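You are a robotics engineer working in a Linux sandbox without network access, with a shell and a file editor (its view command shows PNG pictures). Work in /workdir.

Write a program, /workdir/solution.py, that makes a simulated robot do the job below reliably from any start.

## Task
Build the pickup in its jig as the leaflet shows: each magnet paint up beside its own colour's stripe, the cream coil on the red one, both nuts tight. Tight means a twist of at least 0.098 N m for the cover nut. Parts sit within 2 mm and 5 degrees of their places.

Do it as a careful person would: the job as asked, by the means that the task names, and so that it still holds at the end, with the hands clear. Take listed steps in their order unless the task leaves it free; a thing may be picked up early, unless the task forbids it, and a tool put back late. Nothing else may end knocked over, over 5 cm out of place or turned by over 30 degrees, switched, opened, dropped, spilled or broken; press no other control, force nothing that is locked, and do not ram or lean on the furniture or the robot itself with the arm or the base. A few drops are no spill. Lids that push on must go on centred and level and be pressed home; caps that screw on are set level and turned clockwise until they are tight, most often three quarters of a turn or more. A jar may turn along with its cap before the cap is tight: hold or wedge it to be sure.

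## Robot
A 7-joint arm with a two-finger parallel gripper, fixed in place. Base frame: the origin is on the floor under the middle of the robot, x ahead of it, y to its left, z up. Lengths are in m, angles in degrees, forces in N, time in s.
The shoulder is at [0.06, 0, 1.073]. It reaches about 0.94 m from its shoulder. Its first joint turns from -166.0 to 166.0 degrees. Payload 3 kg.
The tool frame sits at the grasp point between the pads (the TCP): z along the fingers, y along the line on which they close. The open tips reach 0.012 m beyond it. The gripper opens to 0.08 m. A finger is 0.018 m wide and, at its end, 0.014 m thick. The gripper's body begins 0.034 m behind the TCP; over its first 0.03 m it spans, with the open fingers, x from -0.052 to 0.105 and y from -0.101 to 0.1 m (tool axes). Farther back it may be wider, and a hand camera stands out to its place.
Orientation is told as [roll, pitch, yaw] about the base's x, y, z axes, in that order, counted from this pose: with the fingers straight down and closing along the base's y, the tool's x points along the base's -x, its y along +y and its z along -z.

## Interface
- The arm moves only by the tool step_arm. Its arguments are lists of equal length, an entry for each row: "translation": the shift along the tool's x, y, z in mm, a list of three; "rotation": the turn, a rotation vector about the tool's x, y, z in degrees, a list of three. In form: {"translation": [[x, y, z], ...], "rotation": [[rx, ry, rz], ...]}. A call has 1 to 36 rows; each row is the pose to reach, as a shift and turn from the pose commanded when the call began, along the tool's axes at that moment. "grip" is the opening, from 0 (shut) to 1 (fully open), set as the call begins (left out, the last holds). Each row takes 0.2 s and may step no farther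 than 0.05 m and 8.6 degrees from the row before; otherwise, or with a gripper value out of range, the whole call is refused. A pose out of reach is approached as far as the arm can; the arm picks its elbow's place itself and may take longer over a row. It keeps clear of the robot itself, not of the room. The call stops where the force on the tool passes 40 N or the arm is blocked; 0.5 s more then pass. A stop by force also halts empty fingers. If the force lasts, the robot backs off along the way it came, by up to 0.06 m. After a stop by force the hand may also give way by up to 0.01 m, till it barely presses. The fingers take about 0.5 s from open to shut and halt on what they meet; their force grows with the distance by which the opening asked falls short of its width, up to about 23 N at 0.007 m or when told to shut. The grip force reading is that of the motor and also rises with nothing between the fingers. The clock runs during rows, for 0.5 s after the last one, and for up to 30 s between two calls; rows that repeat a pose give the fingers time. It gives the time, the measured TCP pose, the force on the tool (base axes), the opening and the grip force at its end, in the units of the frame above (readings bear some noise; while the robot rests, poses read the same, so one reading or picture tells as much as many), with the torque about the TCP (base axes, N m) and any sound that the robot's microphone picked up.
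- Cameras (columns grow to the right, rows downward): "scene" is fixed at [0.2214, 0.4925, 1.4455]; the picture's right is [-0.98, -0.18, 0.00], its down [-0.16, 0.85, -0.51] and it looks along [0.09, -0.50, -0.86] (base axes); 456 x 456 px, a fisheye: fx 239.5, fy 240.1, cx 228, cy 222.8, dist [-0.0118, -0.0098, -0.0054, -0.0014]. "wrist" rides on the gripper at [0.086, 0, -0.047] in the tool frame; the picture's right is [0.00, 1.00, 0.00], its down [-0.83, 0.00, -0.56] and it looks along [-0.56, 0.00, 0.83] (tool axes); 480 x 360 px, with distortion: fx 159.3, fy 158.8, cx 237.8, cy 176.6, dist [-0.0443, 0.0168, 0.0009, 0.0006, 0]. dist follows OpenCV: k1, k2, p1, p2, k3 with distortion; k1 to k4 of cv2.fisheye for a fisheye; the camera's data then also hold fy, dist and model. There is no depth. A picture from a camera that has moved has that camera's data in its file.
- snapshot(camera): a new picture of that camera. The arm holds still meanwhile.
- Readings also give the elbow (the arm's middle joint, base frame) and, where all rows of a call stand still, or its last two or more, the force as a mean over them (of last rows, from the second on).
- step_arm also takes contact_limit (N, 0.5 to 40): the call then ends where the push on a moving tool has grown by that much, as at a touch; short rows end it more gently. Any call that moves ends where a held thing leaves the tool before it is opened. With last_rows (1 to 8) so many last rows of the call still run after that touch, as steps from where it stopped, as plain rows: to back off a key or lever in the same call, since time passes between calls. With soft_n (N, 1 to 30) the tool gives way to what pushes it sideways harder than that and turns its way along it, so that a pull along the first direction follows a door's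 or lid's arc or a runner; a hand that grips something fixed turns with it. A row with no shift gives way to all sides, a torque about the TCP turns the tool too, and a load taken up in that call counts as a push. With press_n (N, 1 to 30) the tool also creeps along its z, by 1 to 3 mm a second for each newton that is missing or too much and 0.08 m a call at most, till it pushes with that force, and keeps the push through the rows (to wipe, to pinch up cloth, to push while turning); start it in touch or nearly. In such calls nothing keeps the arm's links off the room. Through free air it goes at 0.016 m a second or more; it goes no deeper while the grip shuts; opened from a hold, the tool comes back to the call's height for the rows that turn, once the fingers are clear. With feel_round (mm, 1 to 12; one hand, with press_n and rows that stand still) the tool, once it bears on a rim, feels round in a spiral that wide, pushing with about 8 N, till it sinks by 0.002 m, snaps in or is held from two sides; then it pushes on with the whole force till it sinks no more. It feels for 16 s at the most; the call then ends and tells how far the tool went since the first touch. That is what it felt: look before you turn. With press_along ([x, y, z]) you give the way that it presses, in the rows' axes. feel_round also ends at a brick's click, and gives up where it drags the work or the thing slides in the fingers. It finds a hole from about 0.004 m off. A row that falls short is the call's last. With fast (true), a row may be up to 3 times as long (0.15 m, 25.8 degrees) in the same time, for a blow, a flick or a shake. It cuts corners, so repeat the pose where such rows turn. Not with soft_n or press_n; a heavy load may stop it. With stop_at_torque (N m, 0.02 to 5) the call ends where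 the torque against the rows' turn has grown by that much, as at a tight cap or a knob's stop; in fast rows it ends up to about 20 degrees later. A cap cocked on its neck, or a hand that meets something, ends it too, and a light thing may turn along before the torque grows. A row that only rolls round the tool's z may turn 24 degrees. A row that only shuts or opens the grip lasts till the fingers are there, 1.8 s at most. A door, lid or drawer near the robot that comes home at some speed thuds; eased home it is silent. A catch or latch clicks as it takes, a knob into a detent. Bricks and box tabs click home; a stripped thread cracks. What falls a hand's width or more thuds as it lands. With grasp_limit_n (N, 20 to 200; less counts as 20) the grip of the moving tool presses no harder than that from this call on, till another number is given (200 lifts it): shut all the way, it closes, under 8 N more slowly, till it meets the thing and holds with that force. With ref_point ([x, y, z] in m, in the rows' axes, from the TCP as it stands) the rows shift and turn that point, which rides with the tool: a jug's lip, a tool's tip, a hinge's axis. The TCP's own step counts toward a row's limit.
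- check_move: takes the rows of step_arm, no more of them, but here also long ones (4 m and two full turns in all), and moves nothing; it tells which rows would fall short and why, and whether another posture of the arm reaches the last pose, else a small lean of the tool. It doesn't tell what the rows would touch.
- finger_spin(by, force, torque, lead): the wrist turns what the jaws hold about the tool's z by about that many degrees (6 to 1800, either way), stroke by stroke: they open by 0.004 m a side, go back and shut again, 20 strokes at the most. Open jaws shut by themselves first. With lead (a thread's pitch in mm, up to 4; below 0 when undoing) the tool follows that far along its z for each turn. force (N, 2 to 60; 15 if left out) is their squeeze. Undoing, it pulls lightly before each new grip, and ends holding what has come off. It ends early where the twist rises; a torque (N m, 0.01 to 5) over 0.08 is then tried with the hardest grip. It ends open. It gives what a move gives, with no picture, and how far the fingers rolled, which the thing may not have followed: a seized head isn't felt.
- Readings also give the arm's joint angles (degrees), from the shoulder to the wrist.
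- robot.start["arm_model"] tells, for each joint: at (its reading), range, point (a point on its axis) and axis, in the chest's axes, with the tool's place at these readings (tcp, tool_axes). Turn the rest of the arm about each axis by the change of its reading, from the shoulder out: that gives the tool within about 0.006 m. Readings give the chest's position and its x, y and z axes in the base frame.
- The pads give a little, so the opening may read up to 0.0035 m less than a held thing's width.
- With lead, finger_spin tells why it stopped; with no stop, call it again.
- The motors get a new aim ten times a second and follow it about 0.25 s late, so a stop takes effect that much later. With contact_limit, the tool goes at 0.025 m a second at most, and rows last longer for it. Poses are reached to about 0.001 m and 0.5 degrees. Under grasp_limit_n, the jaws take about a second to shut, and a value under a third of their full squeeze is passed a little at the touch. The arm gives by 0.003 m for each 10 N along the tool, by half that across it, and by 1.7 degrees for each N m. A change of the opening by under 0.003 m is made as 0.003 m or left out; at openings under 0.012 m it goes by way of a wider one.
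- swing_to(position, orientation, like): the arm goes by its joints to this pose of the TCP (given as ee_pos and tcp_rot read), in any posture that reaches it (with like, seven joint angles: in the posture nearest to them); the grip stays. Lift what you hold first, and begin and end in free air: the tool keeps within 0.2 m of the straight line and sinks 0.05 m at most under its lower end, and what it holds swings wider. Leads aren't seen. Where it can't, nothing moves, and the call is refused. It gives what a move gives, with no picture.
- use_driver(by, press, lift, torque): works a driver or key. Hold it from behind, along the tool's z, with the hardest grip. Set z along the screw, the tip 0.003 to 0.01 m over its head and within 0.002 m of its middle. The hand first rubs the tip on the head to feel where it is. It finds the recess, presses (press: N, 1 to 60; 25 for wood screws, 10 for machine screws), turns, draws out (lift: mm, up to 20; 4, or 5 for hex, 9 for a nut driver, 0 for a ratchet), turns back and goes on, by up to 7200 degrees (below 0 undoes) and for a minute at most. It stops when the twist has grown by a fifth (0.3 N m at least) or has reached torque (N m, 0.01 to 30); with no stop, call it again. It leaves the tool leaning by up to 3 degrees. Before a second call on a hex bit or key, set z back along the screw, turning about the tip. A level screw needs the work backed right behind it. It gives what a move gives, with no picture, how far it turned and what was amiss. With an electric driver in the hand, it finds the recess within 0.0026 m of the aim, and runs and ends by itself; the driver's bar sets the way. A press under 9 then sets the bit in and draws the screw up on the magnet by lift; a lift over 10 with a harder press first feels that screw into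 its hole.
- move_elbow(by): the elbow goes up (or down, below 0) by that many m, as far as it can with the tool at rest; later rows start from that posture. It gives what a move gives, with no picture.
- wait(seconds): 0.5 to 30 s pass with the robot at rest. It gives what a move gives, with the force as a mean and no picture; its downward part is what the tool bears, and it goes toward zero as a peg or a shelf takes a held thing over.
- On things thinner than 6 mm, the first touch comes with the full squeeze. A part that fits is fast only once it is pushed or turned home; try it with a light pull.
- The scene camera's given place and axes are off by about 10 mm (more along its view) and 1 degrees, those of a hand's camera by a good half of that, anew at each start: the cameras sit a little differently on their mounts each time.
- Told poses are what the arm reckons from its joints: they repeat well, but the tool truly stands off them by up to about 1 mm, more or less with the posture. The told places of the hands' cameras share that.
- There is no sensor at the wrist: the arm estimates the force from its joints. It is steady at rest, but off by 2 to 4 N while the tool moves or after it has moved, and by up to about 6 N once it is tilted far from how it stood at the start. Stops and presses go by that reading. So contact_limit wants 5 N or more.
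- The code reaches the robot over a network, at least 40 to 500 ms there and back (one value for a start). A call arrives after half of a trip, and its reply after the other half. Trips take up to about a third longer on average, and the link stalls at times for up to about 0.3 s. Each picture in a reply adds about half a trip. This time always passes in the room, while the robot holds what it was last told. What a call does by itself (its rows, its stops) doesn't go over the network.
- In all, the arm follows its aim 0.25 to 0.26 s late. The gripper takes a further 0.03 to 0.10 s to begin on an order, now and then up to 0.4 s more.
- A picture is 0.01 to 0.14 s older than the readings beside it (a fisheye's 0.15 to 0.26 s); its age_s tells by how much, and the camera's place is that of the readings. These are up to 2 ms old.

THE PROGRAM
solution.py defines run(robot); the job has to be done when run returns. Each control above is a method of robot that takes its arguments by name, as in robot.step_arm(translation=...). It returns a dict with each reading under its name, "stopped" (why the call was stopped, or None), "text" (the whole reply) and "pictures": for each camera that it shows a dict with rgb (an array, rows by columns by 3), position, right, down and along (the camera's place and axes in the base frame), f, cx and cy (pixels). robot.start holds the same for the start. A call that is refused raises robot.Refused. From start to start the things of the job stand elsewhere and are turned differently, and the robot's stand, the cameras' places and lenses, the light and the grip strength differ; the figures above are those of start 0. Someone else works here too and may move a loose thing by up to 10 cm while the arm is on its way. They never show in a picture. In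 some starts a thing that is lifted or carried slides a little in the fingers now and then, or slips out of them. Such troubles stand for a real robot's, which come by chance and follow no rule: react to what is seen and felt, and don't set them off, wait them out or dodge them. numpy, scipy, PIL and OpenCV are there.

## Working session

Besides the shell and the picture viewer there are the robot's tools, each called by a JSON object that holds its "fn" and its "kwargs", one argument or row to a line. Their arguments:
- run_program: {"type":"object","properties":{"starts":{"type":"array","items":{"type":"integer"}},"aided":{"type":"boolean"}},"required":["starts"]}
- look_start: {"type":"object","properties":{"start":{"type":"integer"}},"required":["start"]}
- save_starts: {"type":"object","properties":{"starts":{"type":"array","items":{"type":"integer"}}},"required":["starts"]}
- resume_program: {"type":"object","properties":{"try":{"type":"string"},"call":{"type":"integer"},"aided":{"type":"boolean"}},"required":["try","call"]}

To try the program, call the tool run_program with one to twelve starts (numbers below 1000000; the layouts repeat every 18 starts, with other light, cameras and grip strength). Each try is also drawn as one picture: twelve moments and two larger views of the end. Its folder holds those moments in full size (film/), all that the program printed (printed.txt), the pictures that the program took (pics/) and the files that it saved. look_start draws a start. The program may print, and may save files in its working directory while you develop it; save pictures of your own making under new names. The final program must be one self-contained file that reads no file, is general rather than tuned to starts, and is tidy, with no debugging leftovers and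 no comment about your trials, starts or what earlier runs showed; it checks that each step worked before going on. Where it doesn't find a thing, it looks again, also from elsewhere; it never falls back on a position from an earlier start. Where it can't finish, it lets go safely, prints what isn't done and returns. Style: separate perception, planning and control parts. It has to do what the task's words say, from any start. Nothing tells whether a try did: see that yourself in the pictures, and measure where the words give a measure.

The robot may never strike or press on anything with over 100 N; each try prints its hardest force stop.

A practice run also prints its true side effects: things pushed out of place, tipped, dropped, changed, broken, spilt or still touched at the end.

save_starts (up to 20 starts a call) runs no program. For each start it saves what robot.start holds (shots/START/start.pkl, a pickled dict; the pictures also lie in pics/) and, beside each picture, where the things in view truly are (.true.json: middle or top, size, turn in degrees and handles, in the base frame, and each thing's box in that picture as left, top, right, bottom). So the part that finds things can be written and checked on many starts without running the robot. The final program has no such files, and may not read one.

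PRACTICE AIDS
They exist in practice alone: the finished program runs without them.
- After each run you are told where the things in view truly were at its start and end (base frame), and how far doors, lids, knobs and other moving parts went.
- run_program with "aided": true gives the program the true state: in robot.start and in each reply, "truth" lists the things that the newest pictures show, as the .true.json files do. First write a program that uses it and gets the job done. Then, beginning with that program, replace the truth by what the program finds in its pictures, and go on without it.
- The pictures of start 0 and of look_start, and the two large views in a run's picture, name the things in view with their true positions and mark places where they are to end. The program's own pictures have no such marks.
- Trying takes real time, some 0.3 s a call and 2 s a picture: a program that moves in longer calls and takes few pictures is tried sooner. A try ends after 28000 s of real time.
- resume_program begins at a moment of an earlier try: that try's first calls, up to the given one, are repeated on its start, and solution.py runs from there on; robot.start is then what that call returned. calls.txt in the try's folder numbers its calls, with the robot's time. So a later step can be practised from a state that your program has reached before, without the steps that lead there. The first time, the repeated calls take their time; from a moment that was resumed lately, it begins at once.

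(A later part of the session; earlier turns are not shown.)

```bash
cd /workdir && cat src/p1_camera.py src/p2_view.py src/p3_edges.py src/p4_jig.py
```

```text
"""Builds the five-string pickup in its jig, following the leaflet.

The file has four parts: geometry of the work, perception, planning and control.
Lengths are in metres and angles in degrees, in the robot's base frame unless stated.
"""
from contextlib import suppress
from copy import copy
from dataclasses import dataclass, field
from functools import cache, cached_property
from itertools import product

import cv2
import numpy as np
from scipy import ndimage
from scipy.optimize import least_squares
from scipy.spatial import KDTree
from scipy.spatial.transform import Rotation

MM = 0.001
UP = np.array([0.0, 0.0, 1.0])
BENCH_Z = 0.74
SHOULDER = np.array([0.06, 0.0, 1.073])

# The hand: nominal camera mount (columns: right, down, along) and fingers, in the tool frame.
CAMERA_AT = np.array([0.086, 0.0, -0.047])
CAMERA_AXES = Rotation.from_euler("y", -34.15, degrees=True).as_matrix() @ np.array(
    [[0.0, -1.0, 0.0], [1.0, 0.0, 0.0], [0.0, 0.0, 1.0]])
FINGERS_DOWN = np.diag([-1.0, 1.0, -1.0])
TIP = 12.3 * MM
FULL_GAP = 0.08


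def turn(axis, degrees):
    return Rotation.from_euler(axis, degrees, degrees=True).as_matrix()


def wrap(angle, period=360.0):
    return (angle + period / 2) % period - period / 2


def heading(yaw):
    return np.array([np.cos(np.radians(yaw)), np.sin(np.radians(yaw)), 0.0])


def bearing(vector):
    return float(np.degrees(np.arctan2(vector[1], vector[0])))


def flat_distance(a, b):
    return float(np.hypot(a[0] - b[0], a[1] - b[1]))


@dataclass(frozen=True)
class Pose:
    """A rigid placement: origin p and axes R."""
    p: np.ndarray
    R: np.ndarray = field(default_factory=lambda: np.eye(3))

    @staticmethod
    def level(p, yaw=0.0):
        return Pose(np.array(p, float), turn("z", yaw))

    @staticmethod
    def tool(p, yaw, lean=0.0):
        """Fingers down, the camera looking along yaw; a positive lean raises the camera's side."""
        return Pose(np.array(p, float), turn("z", yaw) @ FINGERS_DOWN @ turn("y", lean))

    def __matmul__(self, other):
        return Pose(self.p + self.R @ other.p, self.R @ other.R)

    def inverse(self):
        return Pose(-self.R.T @ self.p, self.R.T)

    def at(self, points):
        return np.asarray(points, float) @ self.R.T + self.p

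    def local(self, points):
        return (np.asarray(points, float) - self.p) @ self.R

    def shifted(self, by):
        return Pose(self.p + by, self.R)

    def lifted(self, by):
        return self.shifted(by * UP)

    def at_height(self, z):
        return self.lifted(z - self.p[2])

    def angle_to(self, other):
        return float(np.degrees(Rotation.from_matrix(self.R.T @ other.R).magnitude()))

    @property
    def yaw(self):
        """Heading of the frame, read from its y axis, so that it suits parts and the tool alike."""
        return wrap(bearing(self.R[:, 1]) - 90.0)

    @property
    def tilt(self):
        return float(np.degrees(np.arccos(min(1.0, abs(self.R[2, 2])))))


# ======================================================================================
# Perception: pictures
# ======================================================================================

class View:
    """A picture with its camera; `mount` corrects the told place (3 shifts, 3 turns, the arm's height)."""

    def __init__(self, picture, mount=np.zeros(7), gap=FULL_GAP):
        self.lens = picture
        self.gap = gap
        self.rgb = picture["rgb"].astype(np.float32)
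        left, _, right = np.linalg.svd(np.array([picture[k] for k in ("right", "down", "along")], float).T)
        self.told = Pose(np.array(picture["position"], float), left @ right)
        self.remount(mount)

    def remount(self, mount):
        told = self.told.lifted(mount[6])
        self.tool = told @ Pose(CAMERA_AT, CAMERA_AXES).inverse()
        self.camera = told @ Pose(np.array(mount[:3]), Rotation.from_rotvec(mount[3:6]).as_matrix())

    def project(self, points):
        q = self.camera.local(points)
        depth = np.maximum(q[..., 2], 1e-4)
        x, y = q[..., 0] / depth, q[..., 1] / depth
        r2 = x * x + y * y
        if self.lens["model"] == "fisheye":
            theta = np.arctan(np.sqrt(r2))
            bent = theta * (1 + sum(k * theta ** (2 * i + 2) for i, k in enumerate(self.lens["dist"])))
            x, y = (c * bent / np.sqrt(r2 + 1e-12) for c in (x, y))
        else:
            k1, k2, p1, p2, k3 = self.lens["dist"]
            radial = 1 + r2 * (k1 + r2 * (k2 + r2 * k3))
            x, y = (x * radial + 2 * p1 * x * y + p2 * (r2 + 2 * x * x),
                    y * radial + p1 * (r2 + 2 * y * y) + 2 * p2 * x * y)
        pixels = np.stack([self.lens["f"] * x + self.lens["cx"], self.lens["fy"] * y + self.lens["cy"]], -1)
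        return np.clip(pixels, -5000, 5000)

    def sample(self, pixels):
        pixels = pixels.astype(np.float32)
        return cv2.remap(self.rgb, pixels[..., 0], pixels[..., 1], cv2.INTER_CUBIC, borderMode=cv2.BORDER_REPLICATE)

    @cached_property
    def bench_tint(self):
        """Tint of the bare bench, which is the bluer part of what lies before the camera."""
        middle = Pose.level(self.camera.p + 0.1 * self.camera.R[:, 2]).at_height(BENCH_Z)
        colours, seen = Sheet(middle, 0.25, 0.25, 5 * MM).lay(self)
        tints = tint_of(colours)[seen]
        warmth = tints[:, 1] - tints[:, 2]
        return np.median(tints[warmth <= np.quantile(warmth, 0.3)], 0).astype(np.float32)

    def sees(self, points, margin=4):
        """Which points are in the picture and not behind the hand."""
        pixels = self.project(points)
        height, width = self.rgb.shape[:2]
        seen = (pixels > margin).all(-1) & (pixels[..., 0] < width - 1 - margin) & (pixels[..., 1] < height - 1 - margin)
        if self.lens["model"] == "fisheye":
            return seen & (np.hypot(pixels[..., 0] - width / 2, pixels[..., 1] - height / 2) < 0.55 * width)
        eye = self.tool.local(self.camera.p)
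        ray = self.tool.local(points) - eye
        ray = np.where(np.abs(ray) < 1e-9, 1e-9, ray)
        half = self.gap / 2
        hand = [((-0.04, -0.11, -0.08), (0.024, 0.11, -0.031))]
        for side in (-1, 1):
            hand += [((-0.011, side * (half - 0.002), -0.012), (0.011, side * (half + 0.016), TIP + 0.002)),
                     ((-0.013, side * (half - 0.001), -0.04), (0.013, side * (half + 0.028), -0.006))]
        for one, other in hand:
            a, b = (np.array(one) - eye) / ray, (np.array(other) - eye) / ray
            enter, leave = np.minimum(a, b).max(-1), np.maximum(a, b).min(-1)
            seen &= ~((enter < leave) & (enter > 0) & (enter < 1))
        return seen


def tint_of(rgb):
    """Log brightness, redness and blueness; exposure and colour cast only add constants to these."""
    red, green, blue = np.moveaxis(np.log(np.maximum(rgb, 0) + 8.0), -1, 0)
    return np.stack([(red + green + blue) / 3, red - green, blue - green], -1)


def ramp(value, low, high):
    return np.clip((value - low) / (high - low), 0.0, 1.0).astype(np.float32)


class Sheet:
    """A level grid in the plane of `frame`, on which pictures are laid out as if seen from above."""

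    def __init__(self, frame, half_x, half_y, cell):
        self.frame, self.cell = frame, cell
        self.x, self.y = (np.arange(-count, count + 1) * cell
                          for count in (2 * round(half_x / cell / 2), 2 * round(half_y / cell / 2)))
        x, y = np.meshgrid(self.x, self.y)
        self.points = frame.at(np.stack([x, y, np.zeros_like(x)], -1))

    def lay(self, view, z=None):
        """The picture's colours at height z, and where it shows anything."""
        knots = self.points[::4, ::4] + (0 if z is None else z - self.frame.p[2]) * UP
        coarse = np.dstack([view.project(knots), view.sees(knots)]).astype(np.float32)
        fine = cv2.warpAffine(coarse, 4 * np.eye(2, 3), (len(self.x), len(self.y)))
        return view.sample(fine[..., :2]), fine[..., 2] > 0.6

    def index(self, points):
        """Column and row (fractional) of points."""
        local = self.frame.local(points)
        return np.stack([(local[..., 0] - self.x[0]) / self.cell, (local[..., 1] - self.y[0]) / self.cell], -1)

    def cells(self, index):
        """The nearest cells to such columns and rows, for looking up a layer."""
        return tuple(np.clip(index[..., k] + 0.5, 0, len(ticks) - 1).astype(int) for k, ticks in ((1, self.y), (0, self.x)))

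    def search(self, layers, score, yaws, count=1, apart=0.05):
        """Best placements [(score, pose)] of a pattern; score(mean) rates it by means of named layers over rectangles."""
        shape = self.points.shape[:2]
        size = int(np.hypot(*shape)) + 1
        centre = np.array(shape[::-1]) / 2 - 0.5
        best, best_yaw = np.full(shape, -np.inf, np.float32), np.zeros(shape, np.float32)
        for yaw in yaws:
            spin = cv2.getRotationMatrix2D(tuple(centre), float(yaw), 1.0)
            spin[:, 2] += size / 2 - centre
            turned = {}

            def mean(layer, x, y, length, width):
                if layer not in turned:
                    turned[layer] = cv2.warpAffine(layers[layer].astype(np.float32), spin, (size, size))
                box = tuple(2 * int(side * MM / self.cell / 2) + 1 for side in (length, width))
                shift = (-round(y * MM / self.cell), -round(x * MM / self.cell))
                return np.roll(cv2.blur(turned[layer], box), shift, (0, 1))

            rated = cv2.warpAffine(score(mean).astype(np.float32), spin, shape[::-1],
                                   flags=cv2.INTER_LINEAR | cv2.WARP_INVERSE_MAP)
            best_yaw[rated > best] = yaw
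            best = np.maximum(best, rated)
        return [(value, Pose.level(self.points[spot], self.frame.yaw + best_yaw[spot]))
                for value, spot in self.peaks(best, count, apart)]

    def covered(self, pose, length, width):
        """The cells under a rectangle (mm) centred on the pose."""
        corners = np.array([(-1, -1, 0), (1, -1, 0), (1, 1, 0), (-1, 1, 0)]) * (length, width, 0) * MM / 2
        cells = np.zeros(self.points.shape[:2], np.uint8)
        outline = np.round(16 * self.index(Pose.level(pose.p, pose.yaw).at(corners))).astype(np.int32)
        return cv2.fillConvexPoly(cells, outline, 1, shift=4) > 0

    def blank(self):
        return np.zeros(self.points.shape[:2], bool)

    def shrunk(self, cells, radius):
        return cv2.erode(cells.astype(np.uint8), self.disc(radius)) > 0

    def opened(self, cells, radius):
        """The cells without their parts that are too narrow for a disc."""
        return cv2.morphologyEx(cells.astype(np.uint8), cv2.MORPH_OPEN, self.disc(radius)) > 0

    def disc(self, radius):
        cells = 2 * round(radius / self.cell) + 1
        return cv2.getStructuringElement(cv2.MORPH_ELLIPSE, (cells, cells))

    def peaks(self, rated, count, apart):
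        rated, found = rated.copy(), []
        for _ in range(count):
            spot = np.unravel_index(np.argmax(rated), rated.shape)
            found.append((float(rated[spot]), spot))
            cv2.circle(rated, (int(spot[1]), int(spot[0])), round(apart / self.cell), -1e9, -1)
        return found


# ======================================================================================
# Perception: fitting outlines to pictures
# ======================================================================================

@dataclass
class Edges:
    """Points on a thing's edges, with the way each runs and how the tint on its left differs from its right."""
    points: np.ndarray
    along: np.ndarray
    contrast: np.ndarray

    def __add__(self, other):
        return Edges(*(np.vstack(pair) for pair in zip(vars(self).values(), vars(other).values())))

    def only(self, keep):
        return Edges(*(column[keep] for column in vars(self).values()))

    def turned_from(self, eye):
        """Which points of a counter-clockwise rim lie on the side that faces away from `eye`."""
        return (np.cross(self.along, UP) * (self.points - eye)).sum(1) > 0

    def far_side(self, eye):
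        return self.only(self.turned_from(eye))

    def near_side(self, eye):
        return self.only(~self.turned_from(eye))


BRIGHTER, DARKER = np.array([1.0, 0.0, 0.0]), np.array([-1.0, 0.0, 0.0])
REDDER, BLUER = np.array([0.0, 1.0, 0.0]), np.array([0.0, -0.7, 0.7])
WARMER, YELLOWER = -BLUER, np.array([0.0, 0.0, -1.0])
EITHER = np.zeros(3)


def stroke(corners, contrast, spacing=2.5, inset=1.2):
    """Edges along a chain of corners given in mm."""
    points, along = [], []
    for a, b in zip(np.array(corners[:-1], float), np.array(corners[1:], float)):
        length = np.linalg.norm(b - a)
        for s in np.linspace(inset, length - inset, max(2, round(length / spacing))):
            points.append((a + (b - a) * s / length) * MM)
            along.append((b - a) / length)
    return Edges(np.array(points), np.array(along), np.tile(contrast, (len(points), 1)))


def oblong(x, y, z, length, width, contrast):
    corners = [(x + i * length / 2, y + j * width / 2, z) for i, j in ((-1, -1), (1, -1), (1, 1), (-1, 1), (-1, -1))]
    return joined([stroke(corners[k:k + 2], contrast, spacing=min(3.0, (length, width)[k % 2] / 8)) for k in range(4)])


def ring(x, y, z, radius, contrast, count=24, arc=(0, 360)):
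    angle = np.radians(np.linspace(*arc, count, endpoint=False) + (arc[1] - arc[0]) / count / 2)
    points = np.c_[x + radius * np.cos(angle), y + radius * np.sin(angle), np.full(count, z)] * MM
    return Edges(points, np.c_[-np.sin(angle), np.cos(angle), 0 * angle], np.tile(contrast, (count, 1)))


def flanks(x, y, low, high, radius, eye, contrast):
    """The two sides of an upright cylinder, as seen from `eye`."""
    towards = eye / MM - (x, y, 0)
    spread = np.degrees(np.arccos(radius / max(np.hypot(*towards[:2]), radius)))
    right, left = (np.array([x, y, 0]) + radius * heading(bearing(towards) + way * spread) for way in (1, -1))
    return (stroke([right + low * UP, right + high * UP], contrast, spacing=1.5)
            + stroke([left + high * UP, left + low * UP], contrast, spacing=1.5))


def joined(edges):
    return sum(edges[1:], edges[0])


@dataclass
class Trace:
    """Where a picture shows a thing's edges: for each model point the pixel, the normal and a weight."""
    view: View
    points: np.ndarray
    pixels: np.ndarray
    normals: np.ndarray
    weights: np.ndarray

    def misfit(self, pose):
        return ((self.view.project(pose.at(self.points)) - self.pixels) * self.normals).sum(1)


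def trace_edges(view, edges, pose, reach):
    """Looks across each projected edge, `reach` pixels either way, for the step of the right kind."""
    edges = edges.only(view.sees(pose.at(edges.points)))
    if not len(edges.points):
        return Trace(view, edges.points, np.zeros((0, 2)), np.zeros((0, 2)), np.zeros(0))
    pixels = view.project(pose.at(edges.points))
    tangent = view.project(pose.at(edges.points + 1e-4 * edges.along)) - pixels
    tangent /= np.linalg.norm(tangent, axis=1, keepdims=True) + 1e-12
    normals = np.c_[tangent[:, 1], -tangent[:, 0]]
    steps = np.arange(-round(4 * reach) - 8, round(4 * reach) + 9) / 4
    across = pixels[:, None] + steps[:, None] * normals[:, None]
    profile = sum(view.sample(across + k * tangent[:, None]) for k in (-1, 0, 1)) / 3
    profile = ndimage.gaussian_filter1d(profile, 2.4, axis=1)
    slope = np.linalg.norm(np.gradient(profile, 0.25, axis=1), axis=2)
    change = (np.gradient(tint_of(profile), axis=1) * edges.contrast[:, None]).sum(2)
    crest = (slope >= np.roll(slope, 1, 1)) & (slope > np.roll(slope, -1, 1)) & (change >= 0) & (np.abs(steps) <= reach)
    merit = np.where(crest, slope * np.exp(-0.5 * (steps / reach) ** 2), 0.0)
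    row, best = np.arange(len(pixels)), np.clip(merit.argmax(1), 1, len(steps) - 2)
    before, peak, after = (slope[row, best + k] for k in (-1, 0, 1))
    offset = steps[best] + np.clip((before - after) / np.minimum(before - 2 * peak + after, -1e-6), -2, 2) / 8
    return Trace(view, edges.points, pixels + offset[:, None] * normals, normals,
                 np.where(merit.max(1) > 0, peak / (peak + 4.0), 0.0))


def nudged(pose, change):
    """The pose shifted (mm) and turned (degrees) along its own axes."""
    return pose @ Pose(np.array(change[:3]) * MM, Rotation.from_rotvec(change[3:], degrees=True).as_matrix())


LYING_FLAT = (20, 20, 0, 0, 0, 20)
ANY_WAY = (10, 10, 10, 10, 10, 10)


def fit_pose(views, outline, pose, freedom=LYING_FLAT, reaches=(3.0, 2.0, 1.5)):
    """Fits `outline(eye)` to the views; freedom is the doubt on each axis. Gives the pose and the share of edges met."""
    free = np.flatnonzero(freedom)
    doubt = np.array(freedom, float)[free]

    def posed(values):
        change = np.zeros(6)
        change[free] = values
        return nudged(pose, change)

    def traces(values, reach):
        now = posed(values)
        return [trace_edges(view, outline(now.local(view.camera.p)), now, reach) for view in views]

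    values = np.zeros(len(free))
    for reach in reaches:
        found = traces(values, reach)

        def residuals(values):
            misfits = np.concatenate([trace.misfit(posed(values)) * trace.weights for trace in found])
            tempered = np.sign(misfits) * reach / 4 * np.sqrt(np.log1p((4 * misfits / reach) ** 2))
            return np.r_[tempered, 0.5 * values / doubt]

        values = least_squares(residuals, values, max_nfev=25).x
    return posed(values), share_met(views, outline, posed(values))


def share_met(views, outline, pose):
    """The share of the outline's points at which the views show an edge."""
    traces = [trace_edges(view, outline(pose.local(view.camera.p)), pose, 2.5) for view in views]
    met = np.concatenate([(np.abs(trace.misfit(pose)) < 0.8) & (trace.weights > 0.25) for trace in traces])
    return float(met.sum() / max(len(met), 12))


# ======================================================================================
# Perception: the jig, and the hand camera's true mount
# ======================================================================================

JIG_Z = BENCH_Z + 12 * MM
JIG_STRIPES = oblong(0, -43, 0, 120, 10, REDDER) + oblong(0, 43, 0, 120, 10, BLUER)


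def bench_frame(jig):
    """The jig's frame on the bench top, turned so that y points away from the robot."""
    return Pose.level(jig.p, jig.yaw + 180 * (jig.R[:, 1] @ (jig.p - SHOULDER) < 0)).at_height(BENCH_Z)


def spot_jig(view, sheet=None, yaws=range(0, 360, 5)):
    """Likely places [(score, pose)] of the jig: a pale plate between a red and a blue stripe."""
    if sheet is None:
        middle = view.camera.p + 0.45 * view.camera.R[:, 2]
        sheet = Sheet(Pose.level([middle[0], middle[1], JIG_Z]), 0.6, 0.6, 4 * MM)
    colours, seen = sheet.lay(view)
    tint = tint_of(colours)
    light, red, blue = np.moveaxis(tint, -1, 0) * seen
    layers = dict(light=light, red=red, blue=blue - red, seen=seen)

    def score(mean):
        def over(layer, *box):
            return mean(layer, *box) / np.maximum(mean("seen", *box), 0.2)

        plate, near, far = (0, 0, 130, 44), (0, -43, 116, 7), (0, 43, 116, 7)
        ends = (over("red", -80, -43, 20, 7) + over("red", 80, -43, 20, 7)) / 2
        cues = [over("red", *near) - np.maximum(over("red", *plate), ends), over("blue", *far) - over("blue", *plate),
                over("light", *plate) - np.maximum(over("light", *far), over("light", *near)) + 0.2]
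        shown = np.minimum.reduce([mean("seen", *box) for box in (plate, near, far)])
        return (0.7 * np.minimum.reduce(cues) + 0.3 * cues[0]) * ramp(shown, 0.3, 0.7)

    return sheet.search(layers, score, yaws, count=3, apart=0.1)


def anchored(view, jig):
    """The view, moved to where the jig's stripes show that it was taken."""
    seen, met = fit_pose([view], lambda eye: JIG_STRIPES, jig, (1, 1, 0.7, 0.25, 0.25, 0.25), (5, 3, 2))
    correction, moved = jig @ seen.inverse(), copy(view)
    moved.camera, moved.tool = correction @ view.camera, correction @ view.tool
    return moved if met > 0.6 and np.linalg.norm(moved.tool.p - view.tool.p) < 2.5 * MM else view


def calibrate(views, jig):
    """The mount correction and jig pose that explain all views, and the misfit left in pixels."""
    traces = []
    for view in views:
        rough = spot_jig(view, Sheet(jig, 0.14, 0.1, 1.5 * MM), range(-6, 7, 2))[0][1]
        pose, met = fit_pose([view], lambda eye: JIG_STRIPES, rough, (10, 10, 10, 1, 1, 5), (7, 5, 3, 2))
        if met > 0.6:
            traces.append(trace_edges(view, JIG_STRIPES, pose, 1.5))
    if len(traces) < len(views) - 2:
        return np.zeros(7), jig, np.inf

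    def unpack(values):
        return (np.r_[values[:3] * MM, np.radians(values[3:6]), values[6] * MM],
                nudged(jig.at_height(JIG_Z), np.r_[values[7:9], 0, 0, 0, values[9]]))

    def misfits(values):
        mount, pose = unpack(values)
        for view in views:
            view.remount(mount)
        return np.concatenate([trace.misfit(pose) * trace.weights for trace in traces] + [[1.5 * values[6]]])

    rough = least_squares(misfits, np.zeros(10), loss="soft_l1", f_scale=2.0).x
    values = least_squares(misfits, rough, loss="soft_l1", f_scale=0.4).x
    return *unpack(values), float(np.median(np.abs(misfits(values))))
```

```bash
cd /workdir && cat src/p5_parts.py src/p6_find.py
```

```text
# ======================================================================================
# Perception: what the parts look like (mm, from the middle of each part's underside)
# ======================================================================================

STUD_XS = (-61.0, 61.0)
ROW_Y = 12.8
HOLE_XS = (-36, -18, 0, 18, 36)


def studs_outline(eye):
    return joined([flanks(x, 0, 10, 23.1, 4.4, eye, YELLOWER) + ring(x, 0, 23.1, 4.4, YELLOWER).far_side(eye)
                   for x in STUD_XS])


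def baseplate_outline(eye):
    rim = oblong(0, 0, 14.2, 100.6, 52.6, EITHER).far_side(eye)
    foot = oblong(0, 0, 0, 100.6, 52.6, EITHER).near_side(eye)
    return (rim.only((np.abs(rim.points[:, 0]) > 17 * MM) & (np.abs(rim.points[:, 1]) > 9 * MM))
            + foot.only(np.abs(foot.points[:, 1]) > 9 * MM) + studs_outline(eye))


def magnet_outline(paint):
    return lambda eye: oblong(0, 0, 6.1, 94.0, 19.4, paint)


def coil_corners(shade):
    """The top flange's corners; the end towards +x is the rounder one."""
    return joined([ring(x * (47.65 - radius), y * (11.2 - radius), 14.2, radius, shade, 6,
                        bearing((x, y)) + np.array([-25, 25]))
                   for x, radius in ((-1, 5.0), (1, 9.6)) for y in (-1, 1)])


def coil_outline(shade):
    def outline(eye):
        top = oblong(0, 0, 14.2, 95.3, 22.4, shade)
        top = top.only((np.abs(top.points[:, 0]) < 37 * MM) | (np.abs(top.points[:, 1]) < 3 * MM))
        holes = [ring(x, 0, 14.2, 4.95, DARKER) for x in HOLE_XS]
        return joined([top if shade is BRIGHTER else top.far_side(eye)] + holes)
    return outline


def cover_outline(eye):
    sides = oblong(0, 0, 16.6, 105.1, 57.6, DARKER).far_side(eye) + oblong(0, 0, 0, 105.1, 57.6, DARKER).near_side(eye)
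    holes = [ring(x, y, 16.6, 5.57, DARKER, 16) for x in HOLE_XS for y in (-ROW_Y, ROW_Y)]
    holes += [ring(x, 0, 16.6, 2.6, EITHER, 12) for x in STUD_XS]
    return joined([sides.only(np.abs(sides.points[:, 1]) > 17 * MM)] + holes)


def nut_outline(eye):
    return ring(0, 0, 11, 7.5, BRIGHTER + YELLOWER, 32) + ring(0, 0, 11, 2.2, DARKER, 12)


def lying_pole_outline(eye):
    return oblong(0, 0, 7.5, 20, 7.2, WARMER)


def rest_outline(eye):
    return oblong(0, 0, 5, 120, 96, WARMER).far_side(eye) + oblong(0, 0, 0, 120, 96, WARMER).near_side(eye)


def holder_outline(eye):
    return joined([ring(k * 33, y, 16, 5.3, DARKER, 12) for k in range(-2, 3) for y in (-18, 18)])


def bar(material, length, width):
    """Pattern of a bar: terms (weight, material, x, y, length, width)."""
    return [(1, material, 0, 0, length - 3, width - 3)] + [
        term for side in (-1, 1) for term in ((-0.3, material, 0, side * (width / 2 + 5), length, 4),
                                              (-0.2, material, side * (length / 2 + 5), 0, 4, width))]


def spot(material, diameter):
    """Pattern of a disc."""
    return [(1.45, material, 0, 0, 0.7 * diameter, 0.7 * diameter), (-1.5, material, 0, 0, 2 * diameter, 2 * diameter)]


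@dataclass(frozen=True, eq=False)
class Kind:
    name: str
    size: tuple
    outline: object = None
    pattern: list = ()
    face: float = 15     # the height at which the pattern shows
    blocks: list = ()    # (x, y, length, width, top), where the plain box of `size` is too coarse
    body: tuple = ()     # its size without its ears

    @property
    def round(self):
        return self.size[0] == self.size[1]

    @property
    def small(self):
        return self.size[0] <= 20

    @property
    def part(self):
        """The kind of part that it is, however it lies."""
        return POLE if self is LYING_POLE else self

    @property
    def solid(self):
        return self.blocks or [(0, 0, *self.size)]

    @cached_property
    def tops(self):
        """Points (m) spread over the upper faces."""
        points = np.array([(x + along, y + across, top) for x, y, length, width, top in self.solid
                           for along in np.linspace(-length / 2, length / 2, int(length / 3) + 2)
                           for across in np.linspace(-width / 2, width / 2, int(width / 3) + 2)])
        if self.round:
            points[:, :2] /= np.maximum(2 * np.linalg.norm(points[:, :2], axis=1, keepdims=True) / self.size[0], 1)
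        return points * MM

    @property
    def half(self):
        """Half the size of the body, in m."""
        return np.array(self.body or self.size) * MM / 2

    @cache
    def skin(self, grown=0.0):
        """Points all over the body, from its middle, and their outward normals, as long as their areas (mm2)."""
        half = self.half / MM + grown
        spacing = max(2.0, np.sqrt(8 * half @ np.roll(half, 1) / 450))
        points, normals = [], []
        for axis, side in product(range(3), (-1, 1)):
            ticks = [np.arange(1 - count, count, 2) / count for count in np.ceil(2 * half / spacing)]
            ticks[axis] = [side]
            face = np.array(list(product(*ticks))) * half
            outward, area = np.tile(side * np.eye(3)[axis], (len(face), 1)), 4 * half.prod() / half[axis] / len(face)
            radius = np.linalg.norm(face[:, :2], axis=1, keepdims=True)
            if self.round and axis < 2:
                outward, area = face * (1, 1, 0) / radius, area * np.pi / 4
                face = face * UP + half[0] * outward
            keep = (radius[:, 0] < half[0]) | (axis < 2) | (not self.round)
            points.append(face[keep] * MM)
            normals.append(outward[keep] * area)
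        return np.vstack(points), np.vstack(normals)


def mirrored(*blocks):
    """The blocks with their mirror images in both axes."""
    return sorted({(i * x, j * y, *size) for x, y, *size in blocks for i in (-1, 1) for j in (-1, 1)})


BASEPLATE = Kind("baseplate", (136, 52.6, 36), baseplate_outline,
                 bar("pale", 101, 53) + [(0.4, "brass", x, 0, 10, 10) for x in STUD_XS], 8,
                 mirrored((0, 0, 101, 53, 2), (59.5, 0, 17, 16, 2), (33.6, 25.5, 33.6, 1.8, 14.2), (33.6, 0, 33.6, 1.8, 14.2),
                          (49.5, 0, 1.8, 53, 14.2), (61, 0, 9, 9, 23.1), (61, 0, 4, 4, 36)), body=(101, 53, 14.2))
RED_MAGNET = Kind("red magnet", (96, 22, 6), magnet_outline(REDDER), bar("red", 94, 20), 6)
BLUE_MAGNET = Kind("blue magnet", (96, 22, 6), magnet_outline(BLUER), bar("blue", 94, 20), 6)
MAGNETS = (RED_MAGNET, BLUE_MAGNET)
CREAM_COIL = Kind("cream coil", (96, 22.4, 14), coil_outline(BRIGHTER),
                  bar("pale", 96, 23) + [(-0.1, "pale", x, 0, 5, 5) for x in HOLE_XS] + [(0.3, "pale", 0, 0, 90, 20)])
BLACK_COIL = Kind("black coil", (96, 22.4, 14), coil_outline(DARKER), bar("dark", 96, 23))
COILS = (CREAM_COIL, BLACK_COIL)
COVER = Kind("cover", (142, 57.6, 16.6), cover_outline, [(1, "dark", 0, 0, 101, 54)] + [
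    (weight, "dark", side * x, side * y, length, width) for side in (-1, 1)
    for weight, x, y, length, width in ((-0.3, 0, 35, 105, 4), (0.1, 62, 0, 12, 12))], 15,
             [(0, 0, 106, 58, 16.6), (0, 0, 142, 26, 16.6)], body=(105, 57.6, 16.6))
REST = Kind("magnet rest", (120, 96, 14), rest_outline, bar("wood or paint", 120, 96), 8,
            mirrored((0, 0, 120, 96, 5), (29, 0, 8, 96, 14)))
HOLDER = Kind("pole holder", (170, 76, 16), holder_outline, bar("wood", 170, 76))
JIG = Kind("jig", (186, 100, 12), blocks=mirrored((0, 0, 186, 100, 12), (37, 29.8, 22, 5, 17), (71, 0, 5, 24, 17)))
NUT = Kind("nut", (15, 15, 11), nut_outline, spot("brass", 15), 11)
POLE = Kind("pole piece", (9.5, 9.5, 20), face=20)
LYING_POLE = Kind("lying pole piece", (20, 9.5, 9.5), lying_pole_outline, bar("steel", 20, 9), 8)


@dataclass(eq=False)
class Thing:
    kind: Kind
    pose: Pose
    belief: float = 1.0

    @property
    def top(self):
        return self.pose.p[2] + self.kind.size[2] * MM

    def plan(self, sheet, margin=0.0):
        """The cells under each of its blocks, with the height of the block's top."""
        return [(sheet.covered(self.pose @ Pose.level([x * MM, y * MM, 0]), length + 2 * margin, width + 2 * margin),
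                 self.pose.p[2] + top * MM) for x, y, length, width, top in self.kind.solid]

    def footprint(self, sheet, margin=0.0):
        return np.any([cells for cells, _ in self.plan(sheet, margin)], 0)


def footprints(things, sheet, margin=0.0):
    return np.any([sheet.blank()] + [thing.footprint(sheet, margin) for thing in things], 0)


# ======================================================================================
# Perception: finding the parts on the bench
# ======================================================================================

def materials_of(tint):
    """How much each cell looks like each material, from its tint relative to the bare bench."""
    light, red, blue = np.moveaxis(tint, -1, 0)
    warm = red - blue
    grey = ramp(warm, 0.15, 0.3) * ramp(-warm, -1.0, -0.8)
    layers = {
        "pale": grey * ramp(light, -0.35, 0.05),
        "dark": grey * ramp(-light, 0.0, 0.3),
        "steel": grey * ramp(light, -0.55, -0.25),
        "wood": ramp(warm, 0.7, 0.9) * ramp(-red, -1.1, -0.8),
        "brass": ramp(-blue, 0.5, 0.7) * ramp(-red, -0.9, -0.7),
        "red": ramp(red, 0.8, 1.2),
        "blue": ramp(-warm, 0.35, 0.65),
    }
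    layers["wood or paint"] = np.minimum(ramp(warm, 0.6, 0.8) + layers["blue"], 1.0)
    return layers


class Mosaic:
    """Several views laid on one sheet; at the right height (mm over the bench) they agree on what lies there."""

    def __init__(self, views, sheet):
        self.views, self.sheet = views, sheet
        self.ranges = np.array([np.linalg.norm(sheet.points - view.camera.p, axis=-1) for view in views], np.float32)
        self.materials, self.clear = cache(self.materials), cache(self.clear)

    def tints(self, height):
        for view in self.views:
            colours, seen = self.sheet.lay(view, BENCH_Z + height * MM)
            yield tint_of(colours) - view.bench_tint, seen

    def materials(self, height, voters=5):
        """What the nearest views agree on."""
        tints, seen = map(np.array, zip(*self.tints(height)))
        nearest = np.argsort(np.where(seen, self.ranges, np.inf), 0)
        turns = np.arange(voters)[:, None, None] % np.maximum(seen.sum(0), 1)
        votes = np.take_along_axis(tints, np.take_along_axis(nearest, turns, 0)[..., None], 0)
        return materials_of(np.sort(votes, 0)[voters // 2] * seen.any(0)[..., None])

    def clear(self, height):
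        """The cells through which some view shows the bare bench."""
        bare = np.any([seen & (ranges < 0.45) & (np.abs(cv2.blur(tint[..., 1] - tint[..., 2], (3, 3))) < 0.15)
                       for (tint, seen), ranges in zip(self.tints(height), self.ranges)], 0)
        return self.sheet.opened(bare, 4 * MM)

    def rings(self, height, radius):
        """For each cell, how well the edges round it follow a circle, whatever their contrast."""
        cell = self.sheet.cell / MM
        grain, total = 0.0, 0.05
        for (tint, seen), ranges in zip(self.tints(height), self.ranges):
            smooth = cv2.GaussianBlur(tint * np.float32([1, 2.5, 2.5]), (0, 0), 0.7 / cell)
            down, across = np.gradient(smooth, cell, axis=(0, 1))
            slope, weight = across + 1j * down, seen * (0.15 / ranges) ** 3
            grain = grain + weight * (slope ** 2).sum(2) / ((np.abs(slope) ** 2).sum(2) + 0.025 ** 2)
            total = total + weight
        steps = np.arange(-int((radius + 2) / cell), int((radius + 2) / cell) + 1) * cell
        around = steps + 1j * steps[:, None]
        band = np.exp(-0.5 * ((np.abs(around) - radius) / 0.6) ** 2)
        kernel = band / band.sum() * np.exp(2j * np.angle(around))
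        return sum(cv2.filter2D(part(grain / total), -1, part(kernel)) for part in (np.real, np.imag))

    def find(self, kind, support, allowed=True, count=1):
        """The likeliest things of a kind that stand `support` mm over the bench, on the allowed cells."""
        height, level = support + kind.face, BENCH_Z + support * MM
        if kind is POLE:
            return [Thing(kind, Pose.level(self.sheet.points[spot]).at_height(level), 3 * score)
                    for score, spot in self.sheet.peaks(self.rings(height, 4.6) * allowed, count, 9 * MM)]
        shown = allowed & ~self.clear(height) if kind.small else allowed
        placements = self.sheet.search(
            {material: self.materials(height)[material] * shown for _, material, *_ in kind.pattern},
            lambda mean: sum(weight * mean(*term) for weight, *term in kind.pattern),
            [0] if kind.round else range(0, 180, 10 if kind.small else 6), count, apart=0.9 * kind.size[1] * MM)
        things = []
        for score, pose in placements:
            face = pose.at_height(BENCH_Z + height * MM).p
            views = sorted((view for view in self.views if view.sees(face)),
                           key=lambda view: np.linalg.norm(view.camera.p - face))[:4]
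            if score > 0.3 and views:
                pose, met = fit_pose(views, kind.outline, pose.at_height(level),
                                     (3, 3, 0, 0, 0, 0 if kind.round else 6), (3.5, 2.5, 1.5))
                things.append(Thing(kind, pose, score + met))
        return things


class Survey:
    """What a set of views shows of the bench: the loose parts, and the height of whatever else is there."""

    CREDIBLE, CERTAIN = 1.1, 1.7
    TALLEST = 0.27
    CARDS_FROM, CARD_SLOPE = 0.14, 1.4    # behind this line stand the leaflets, leaning back

    def __init__(self, views, jig, built, wanted, phantoms=()):
        self.sheet = Sheet(bench_frame(jig), 0.51, 0.30, 1.5 * MM)
        self.mosaic = Mosaic(views, self.sheet)
        self.front = int(np.median(np.argmax(self.mosaic.clear(0), 0)))
        self.built, self.phantoms = built, phantoms
        self.things = [Thing(JIG, jig.at_height(BENCH_Z)), *built]
        for kind in (HOLDER, COVER, BASEPLATE, CREAM_COIL, BLACK_COIL, *MAGNETS):
            if kind in wanted or kind is HOLDER:
                self.find_large(kind)
        self.find_rest()
        self.ground = self.measure_ground()
        self.find_small([NUT], wanted.count(NUT))
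        self.find_small([POLE, LYING_POLE], wanted.count(POLE))

    @cached_property
    def clutter(self):
        """Points on top of all that is no known part, and along the bench's front edge."""
        points = self.sheet.points.copy()
        points[..., 2] = ndimage.maximum_filter(self.ground, 3)
        coarse = points[::3, ::3]
        return np.vstack([coarse[coarse[..., 2] > BENCH_Z], self.sheet.points[self.front, ::3]])

    def depth(self, points):
        """How far behind the bench's front edge points are."""
        return self.sheet.frame.local(points)[..., 1] - self.sheet.y[self.front]

    @property
    def loose(self):
        return [thing for thing in self.things if thing.kind not in (JIG, HOLDER) and thing not in self.built]

    def of_kind(self, *kinds):
        return [thing for thing in self.things if thing.kind in kinds]

    def keep(self, found, count):
        """Adds the most credible finds, of which no two share a spot; faint ones that proved false stay out."""
        kept = []
        found = [thing for thing in found if thing.belief > self.CERTAIN or not any(
            thing.kind is other.kind and flat_distance(thing.pose.p, other.pose.p) < 6 * MM for other in self.phantoms)]
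        for thing in sorted(found, key=lambda thing: -thing.belief):
            if thing.belief > self.CREDIBLE and all(flat_distance(thing.pose.p, other.pose.p) > 9.4 * MM for other in kept):
                kept.append(thing)
        self.things += kept[:count]

    def find_large(self, kind):
        allowed = ~footprints(self.things, self.sheet) & (self.depth(self.sheet.points) > 0)
        supports = (0, REST.size[2]) if kind in MAGNETS else (0,)
        self.keep([thing for support in supports for thing in self.mosaic.find(kind, support, allowed)], 1)

    def find_rest(self):
        """The rest lies squarely under the magnets while both are on it; they hide much of it then."""
        raised = [thing.pose for thing in self.loose if thing.kind in MAGNETS and thing.pose.p[2] > BENCH_Z]
        allowed = ~footprints([thing for thing in self.things if thing.kind not in MAGNETS], self.sheet)
        if len(raised) == 2:
            middle = Pose((raised[0].p + raised[1].p) / 2, raised[0].R).at_height(BENCH_Z)
            self.things.append(Thing(REST, middle))
        else:
            self.keep(self.mosaic.find(REST, 0, allowed), 1)

    def find_small(self, kinds, count):
        """Small parts may be on the bench, on the jig, or on or in the holder."""
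        if not count:
            return
        open_ground = self.sheet.shrunk(self.ground == BENCH_Z, 6 * MM) & (self.mosaic.ranges.min(0) < 0.29)
        places = [(self.mosaic, 0, open_ground & ~footprints(self.things, self.sheet, 1.0))]
        for base in self.of_kind(JIG, HOLDER):
            length, width, height = base.kind.size
            sheet = Sheet(base.pose, (length + 30) * MM / 2, (width + 30) * MM / 2, MM)
            mosaic = Mosaic(self.mosaic.views, sheet)
            allowed = base.footprint(sheet, 2.0) & ~footprints([t for t in self.things if t is not base], sheet)
            places += [(mosaic, support, allowed) for support in ((10, height) if base.kind is HOLDER else (height,))]
        self.keep([thing for kind in kinds for mosaic, support, allowed in places
                   if kind.round or support == 0
                   for thing in mosaic.find(kind, support, allowed, count + 2 if kind.round else 4)], count + 2)

    def measure_ground(self):
        """Heights of all that is bigger than a nut and no known part, carved out by the lines of sight."""
        bulk = ~self.mosaic.clear(0) & ~footprints(self.things, self.sheet, 6.0)
        bulk[:self.front + 6] = False
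        bulk = standing = self.sheet.opened(bulk, 14 * MM)
        heights = np.zeros(bulk.shape)
        for height in (20, 40, 60, 90, 130):
            heights[standing] = height * MM
            standing = standing & ~self.mosaic.clear(height)
        heights[standing] = self.TALLEST
        cards = np.minimum(self.CARD_SLOPE * self.sheet.cell * np.cumsum(bulk, 0), self.TALLEST) * bulk
        heights = np.where(self.sheet.y[:, None] > self.CARDS_FROM, cards, heights)
        heights[:self.front] = -BENCH_Z
        return BENCH_Z + heights


POLE_GLINT = 1.1 * MM    # a pole's near bevel shines and its far one is hidden, so its top seems this much nearer


def recognise(thing, views):
    """The pose in which close views show a thing near where it is thought to be, and how well they do (0 to 1)."""
    kind = thing.kind
    if kind is POLE:
        sheet = Sheet(thing.pose, 14 * MM, 14 * MM, 0.2 * MM)
        near = np.hypot(*np.meshgrid(sheet.x, sheet.y)) < 5 * MM
        pole, = Mosaic(views, sheet).find(kind, (thing.pose.p[2] - BENCH_Z) / MM, near)
        towards = heading(bearing(np.mean([view.camera.p for view in views], 0) - pole.pose.p))
        return Pose(pole.pose.p - POLE_GLINT * towards, thing.pose.R), pole.belief / 3
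    pose, met = fit_pose(views, kind.outline, thing.pose, (10, 10, 0, 0, 0, 0 if kind.round else 10), (5, 3, 2, 1.5))
    if kind in COILS:
        corners = coil_corners(BRIGHTER if kind is CREAM_COIL else DARKER)
        pose = max((pose, pose @ Pose.level([0, 0, 0], 180)), key=lambda way: share_met(views, lambda eye: corners, way))
    return pose, met


def seated_pose(thing, views):
    """The pose in which the views show a large part in its seat; None if they don't."""
    outline = studs_outline if thing.kind is BASEPLATE else thing.kind.outline
    pose, met = fit_pose(views, outline, thing.pose, (3, 3, 0, 0, 0, 3), (5, 3, 2, 1.5))
    near = flat_distance(pose.p, thing.pose.p) < 2 * MM and pose.angle_to(thing.pose) < 3
    return pose if near and met > (0.2 if thing.kind is COVER else 0.45) else None
```

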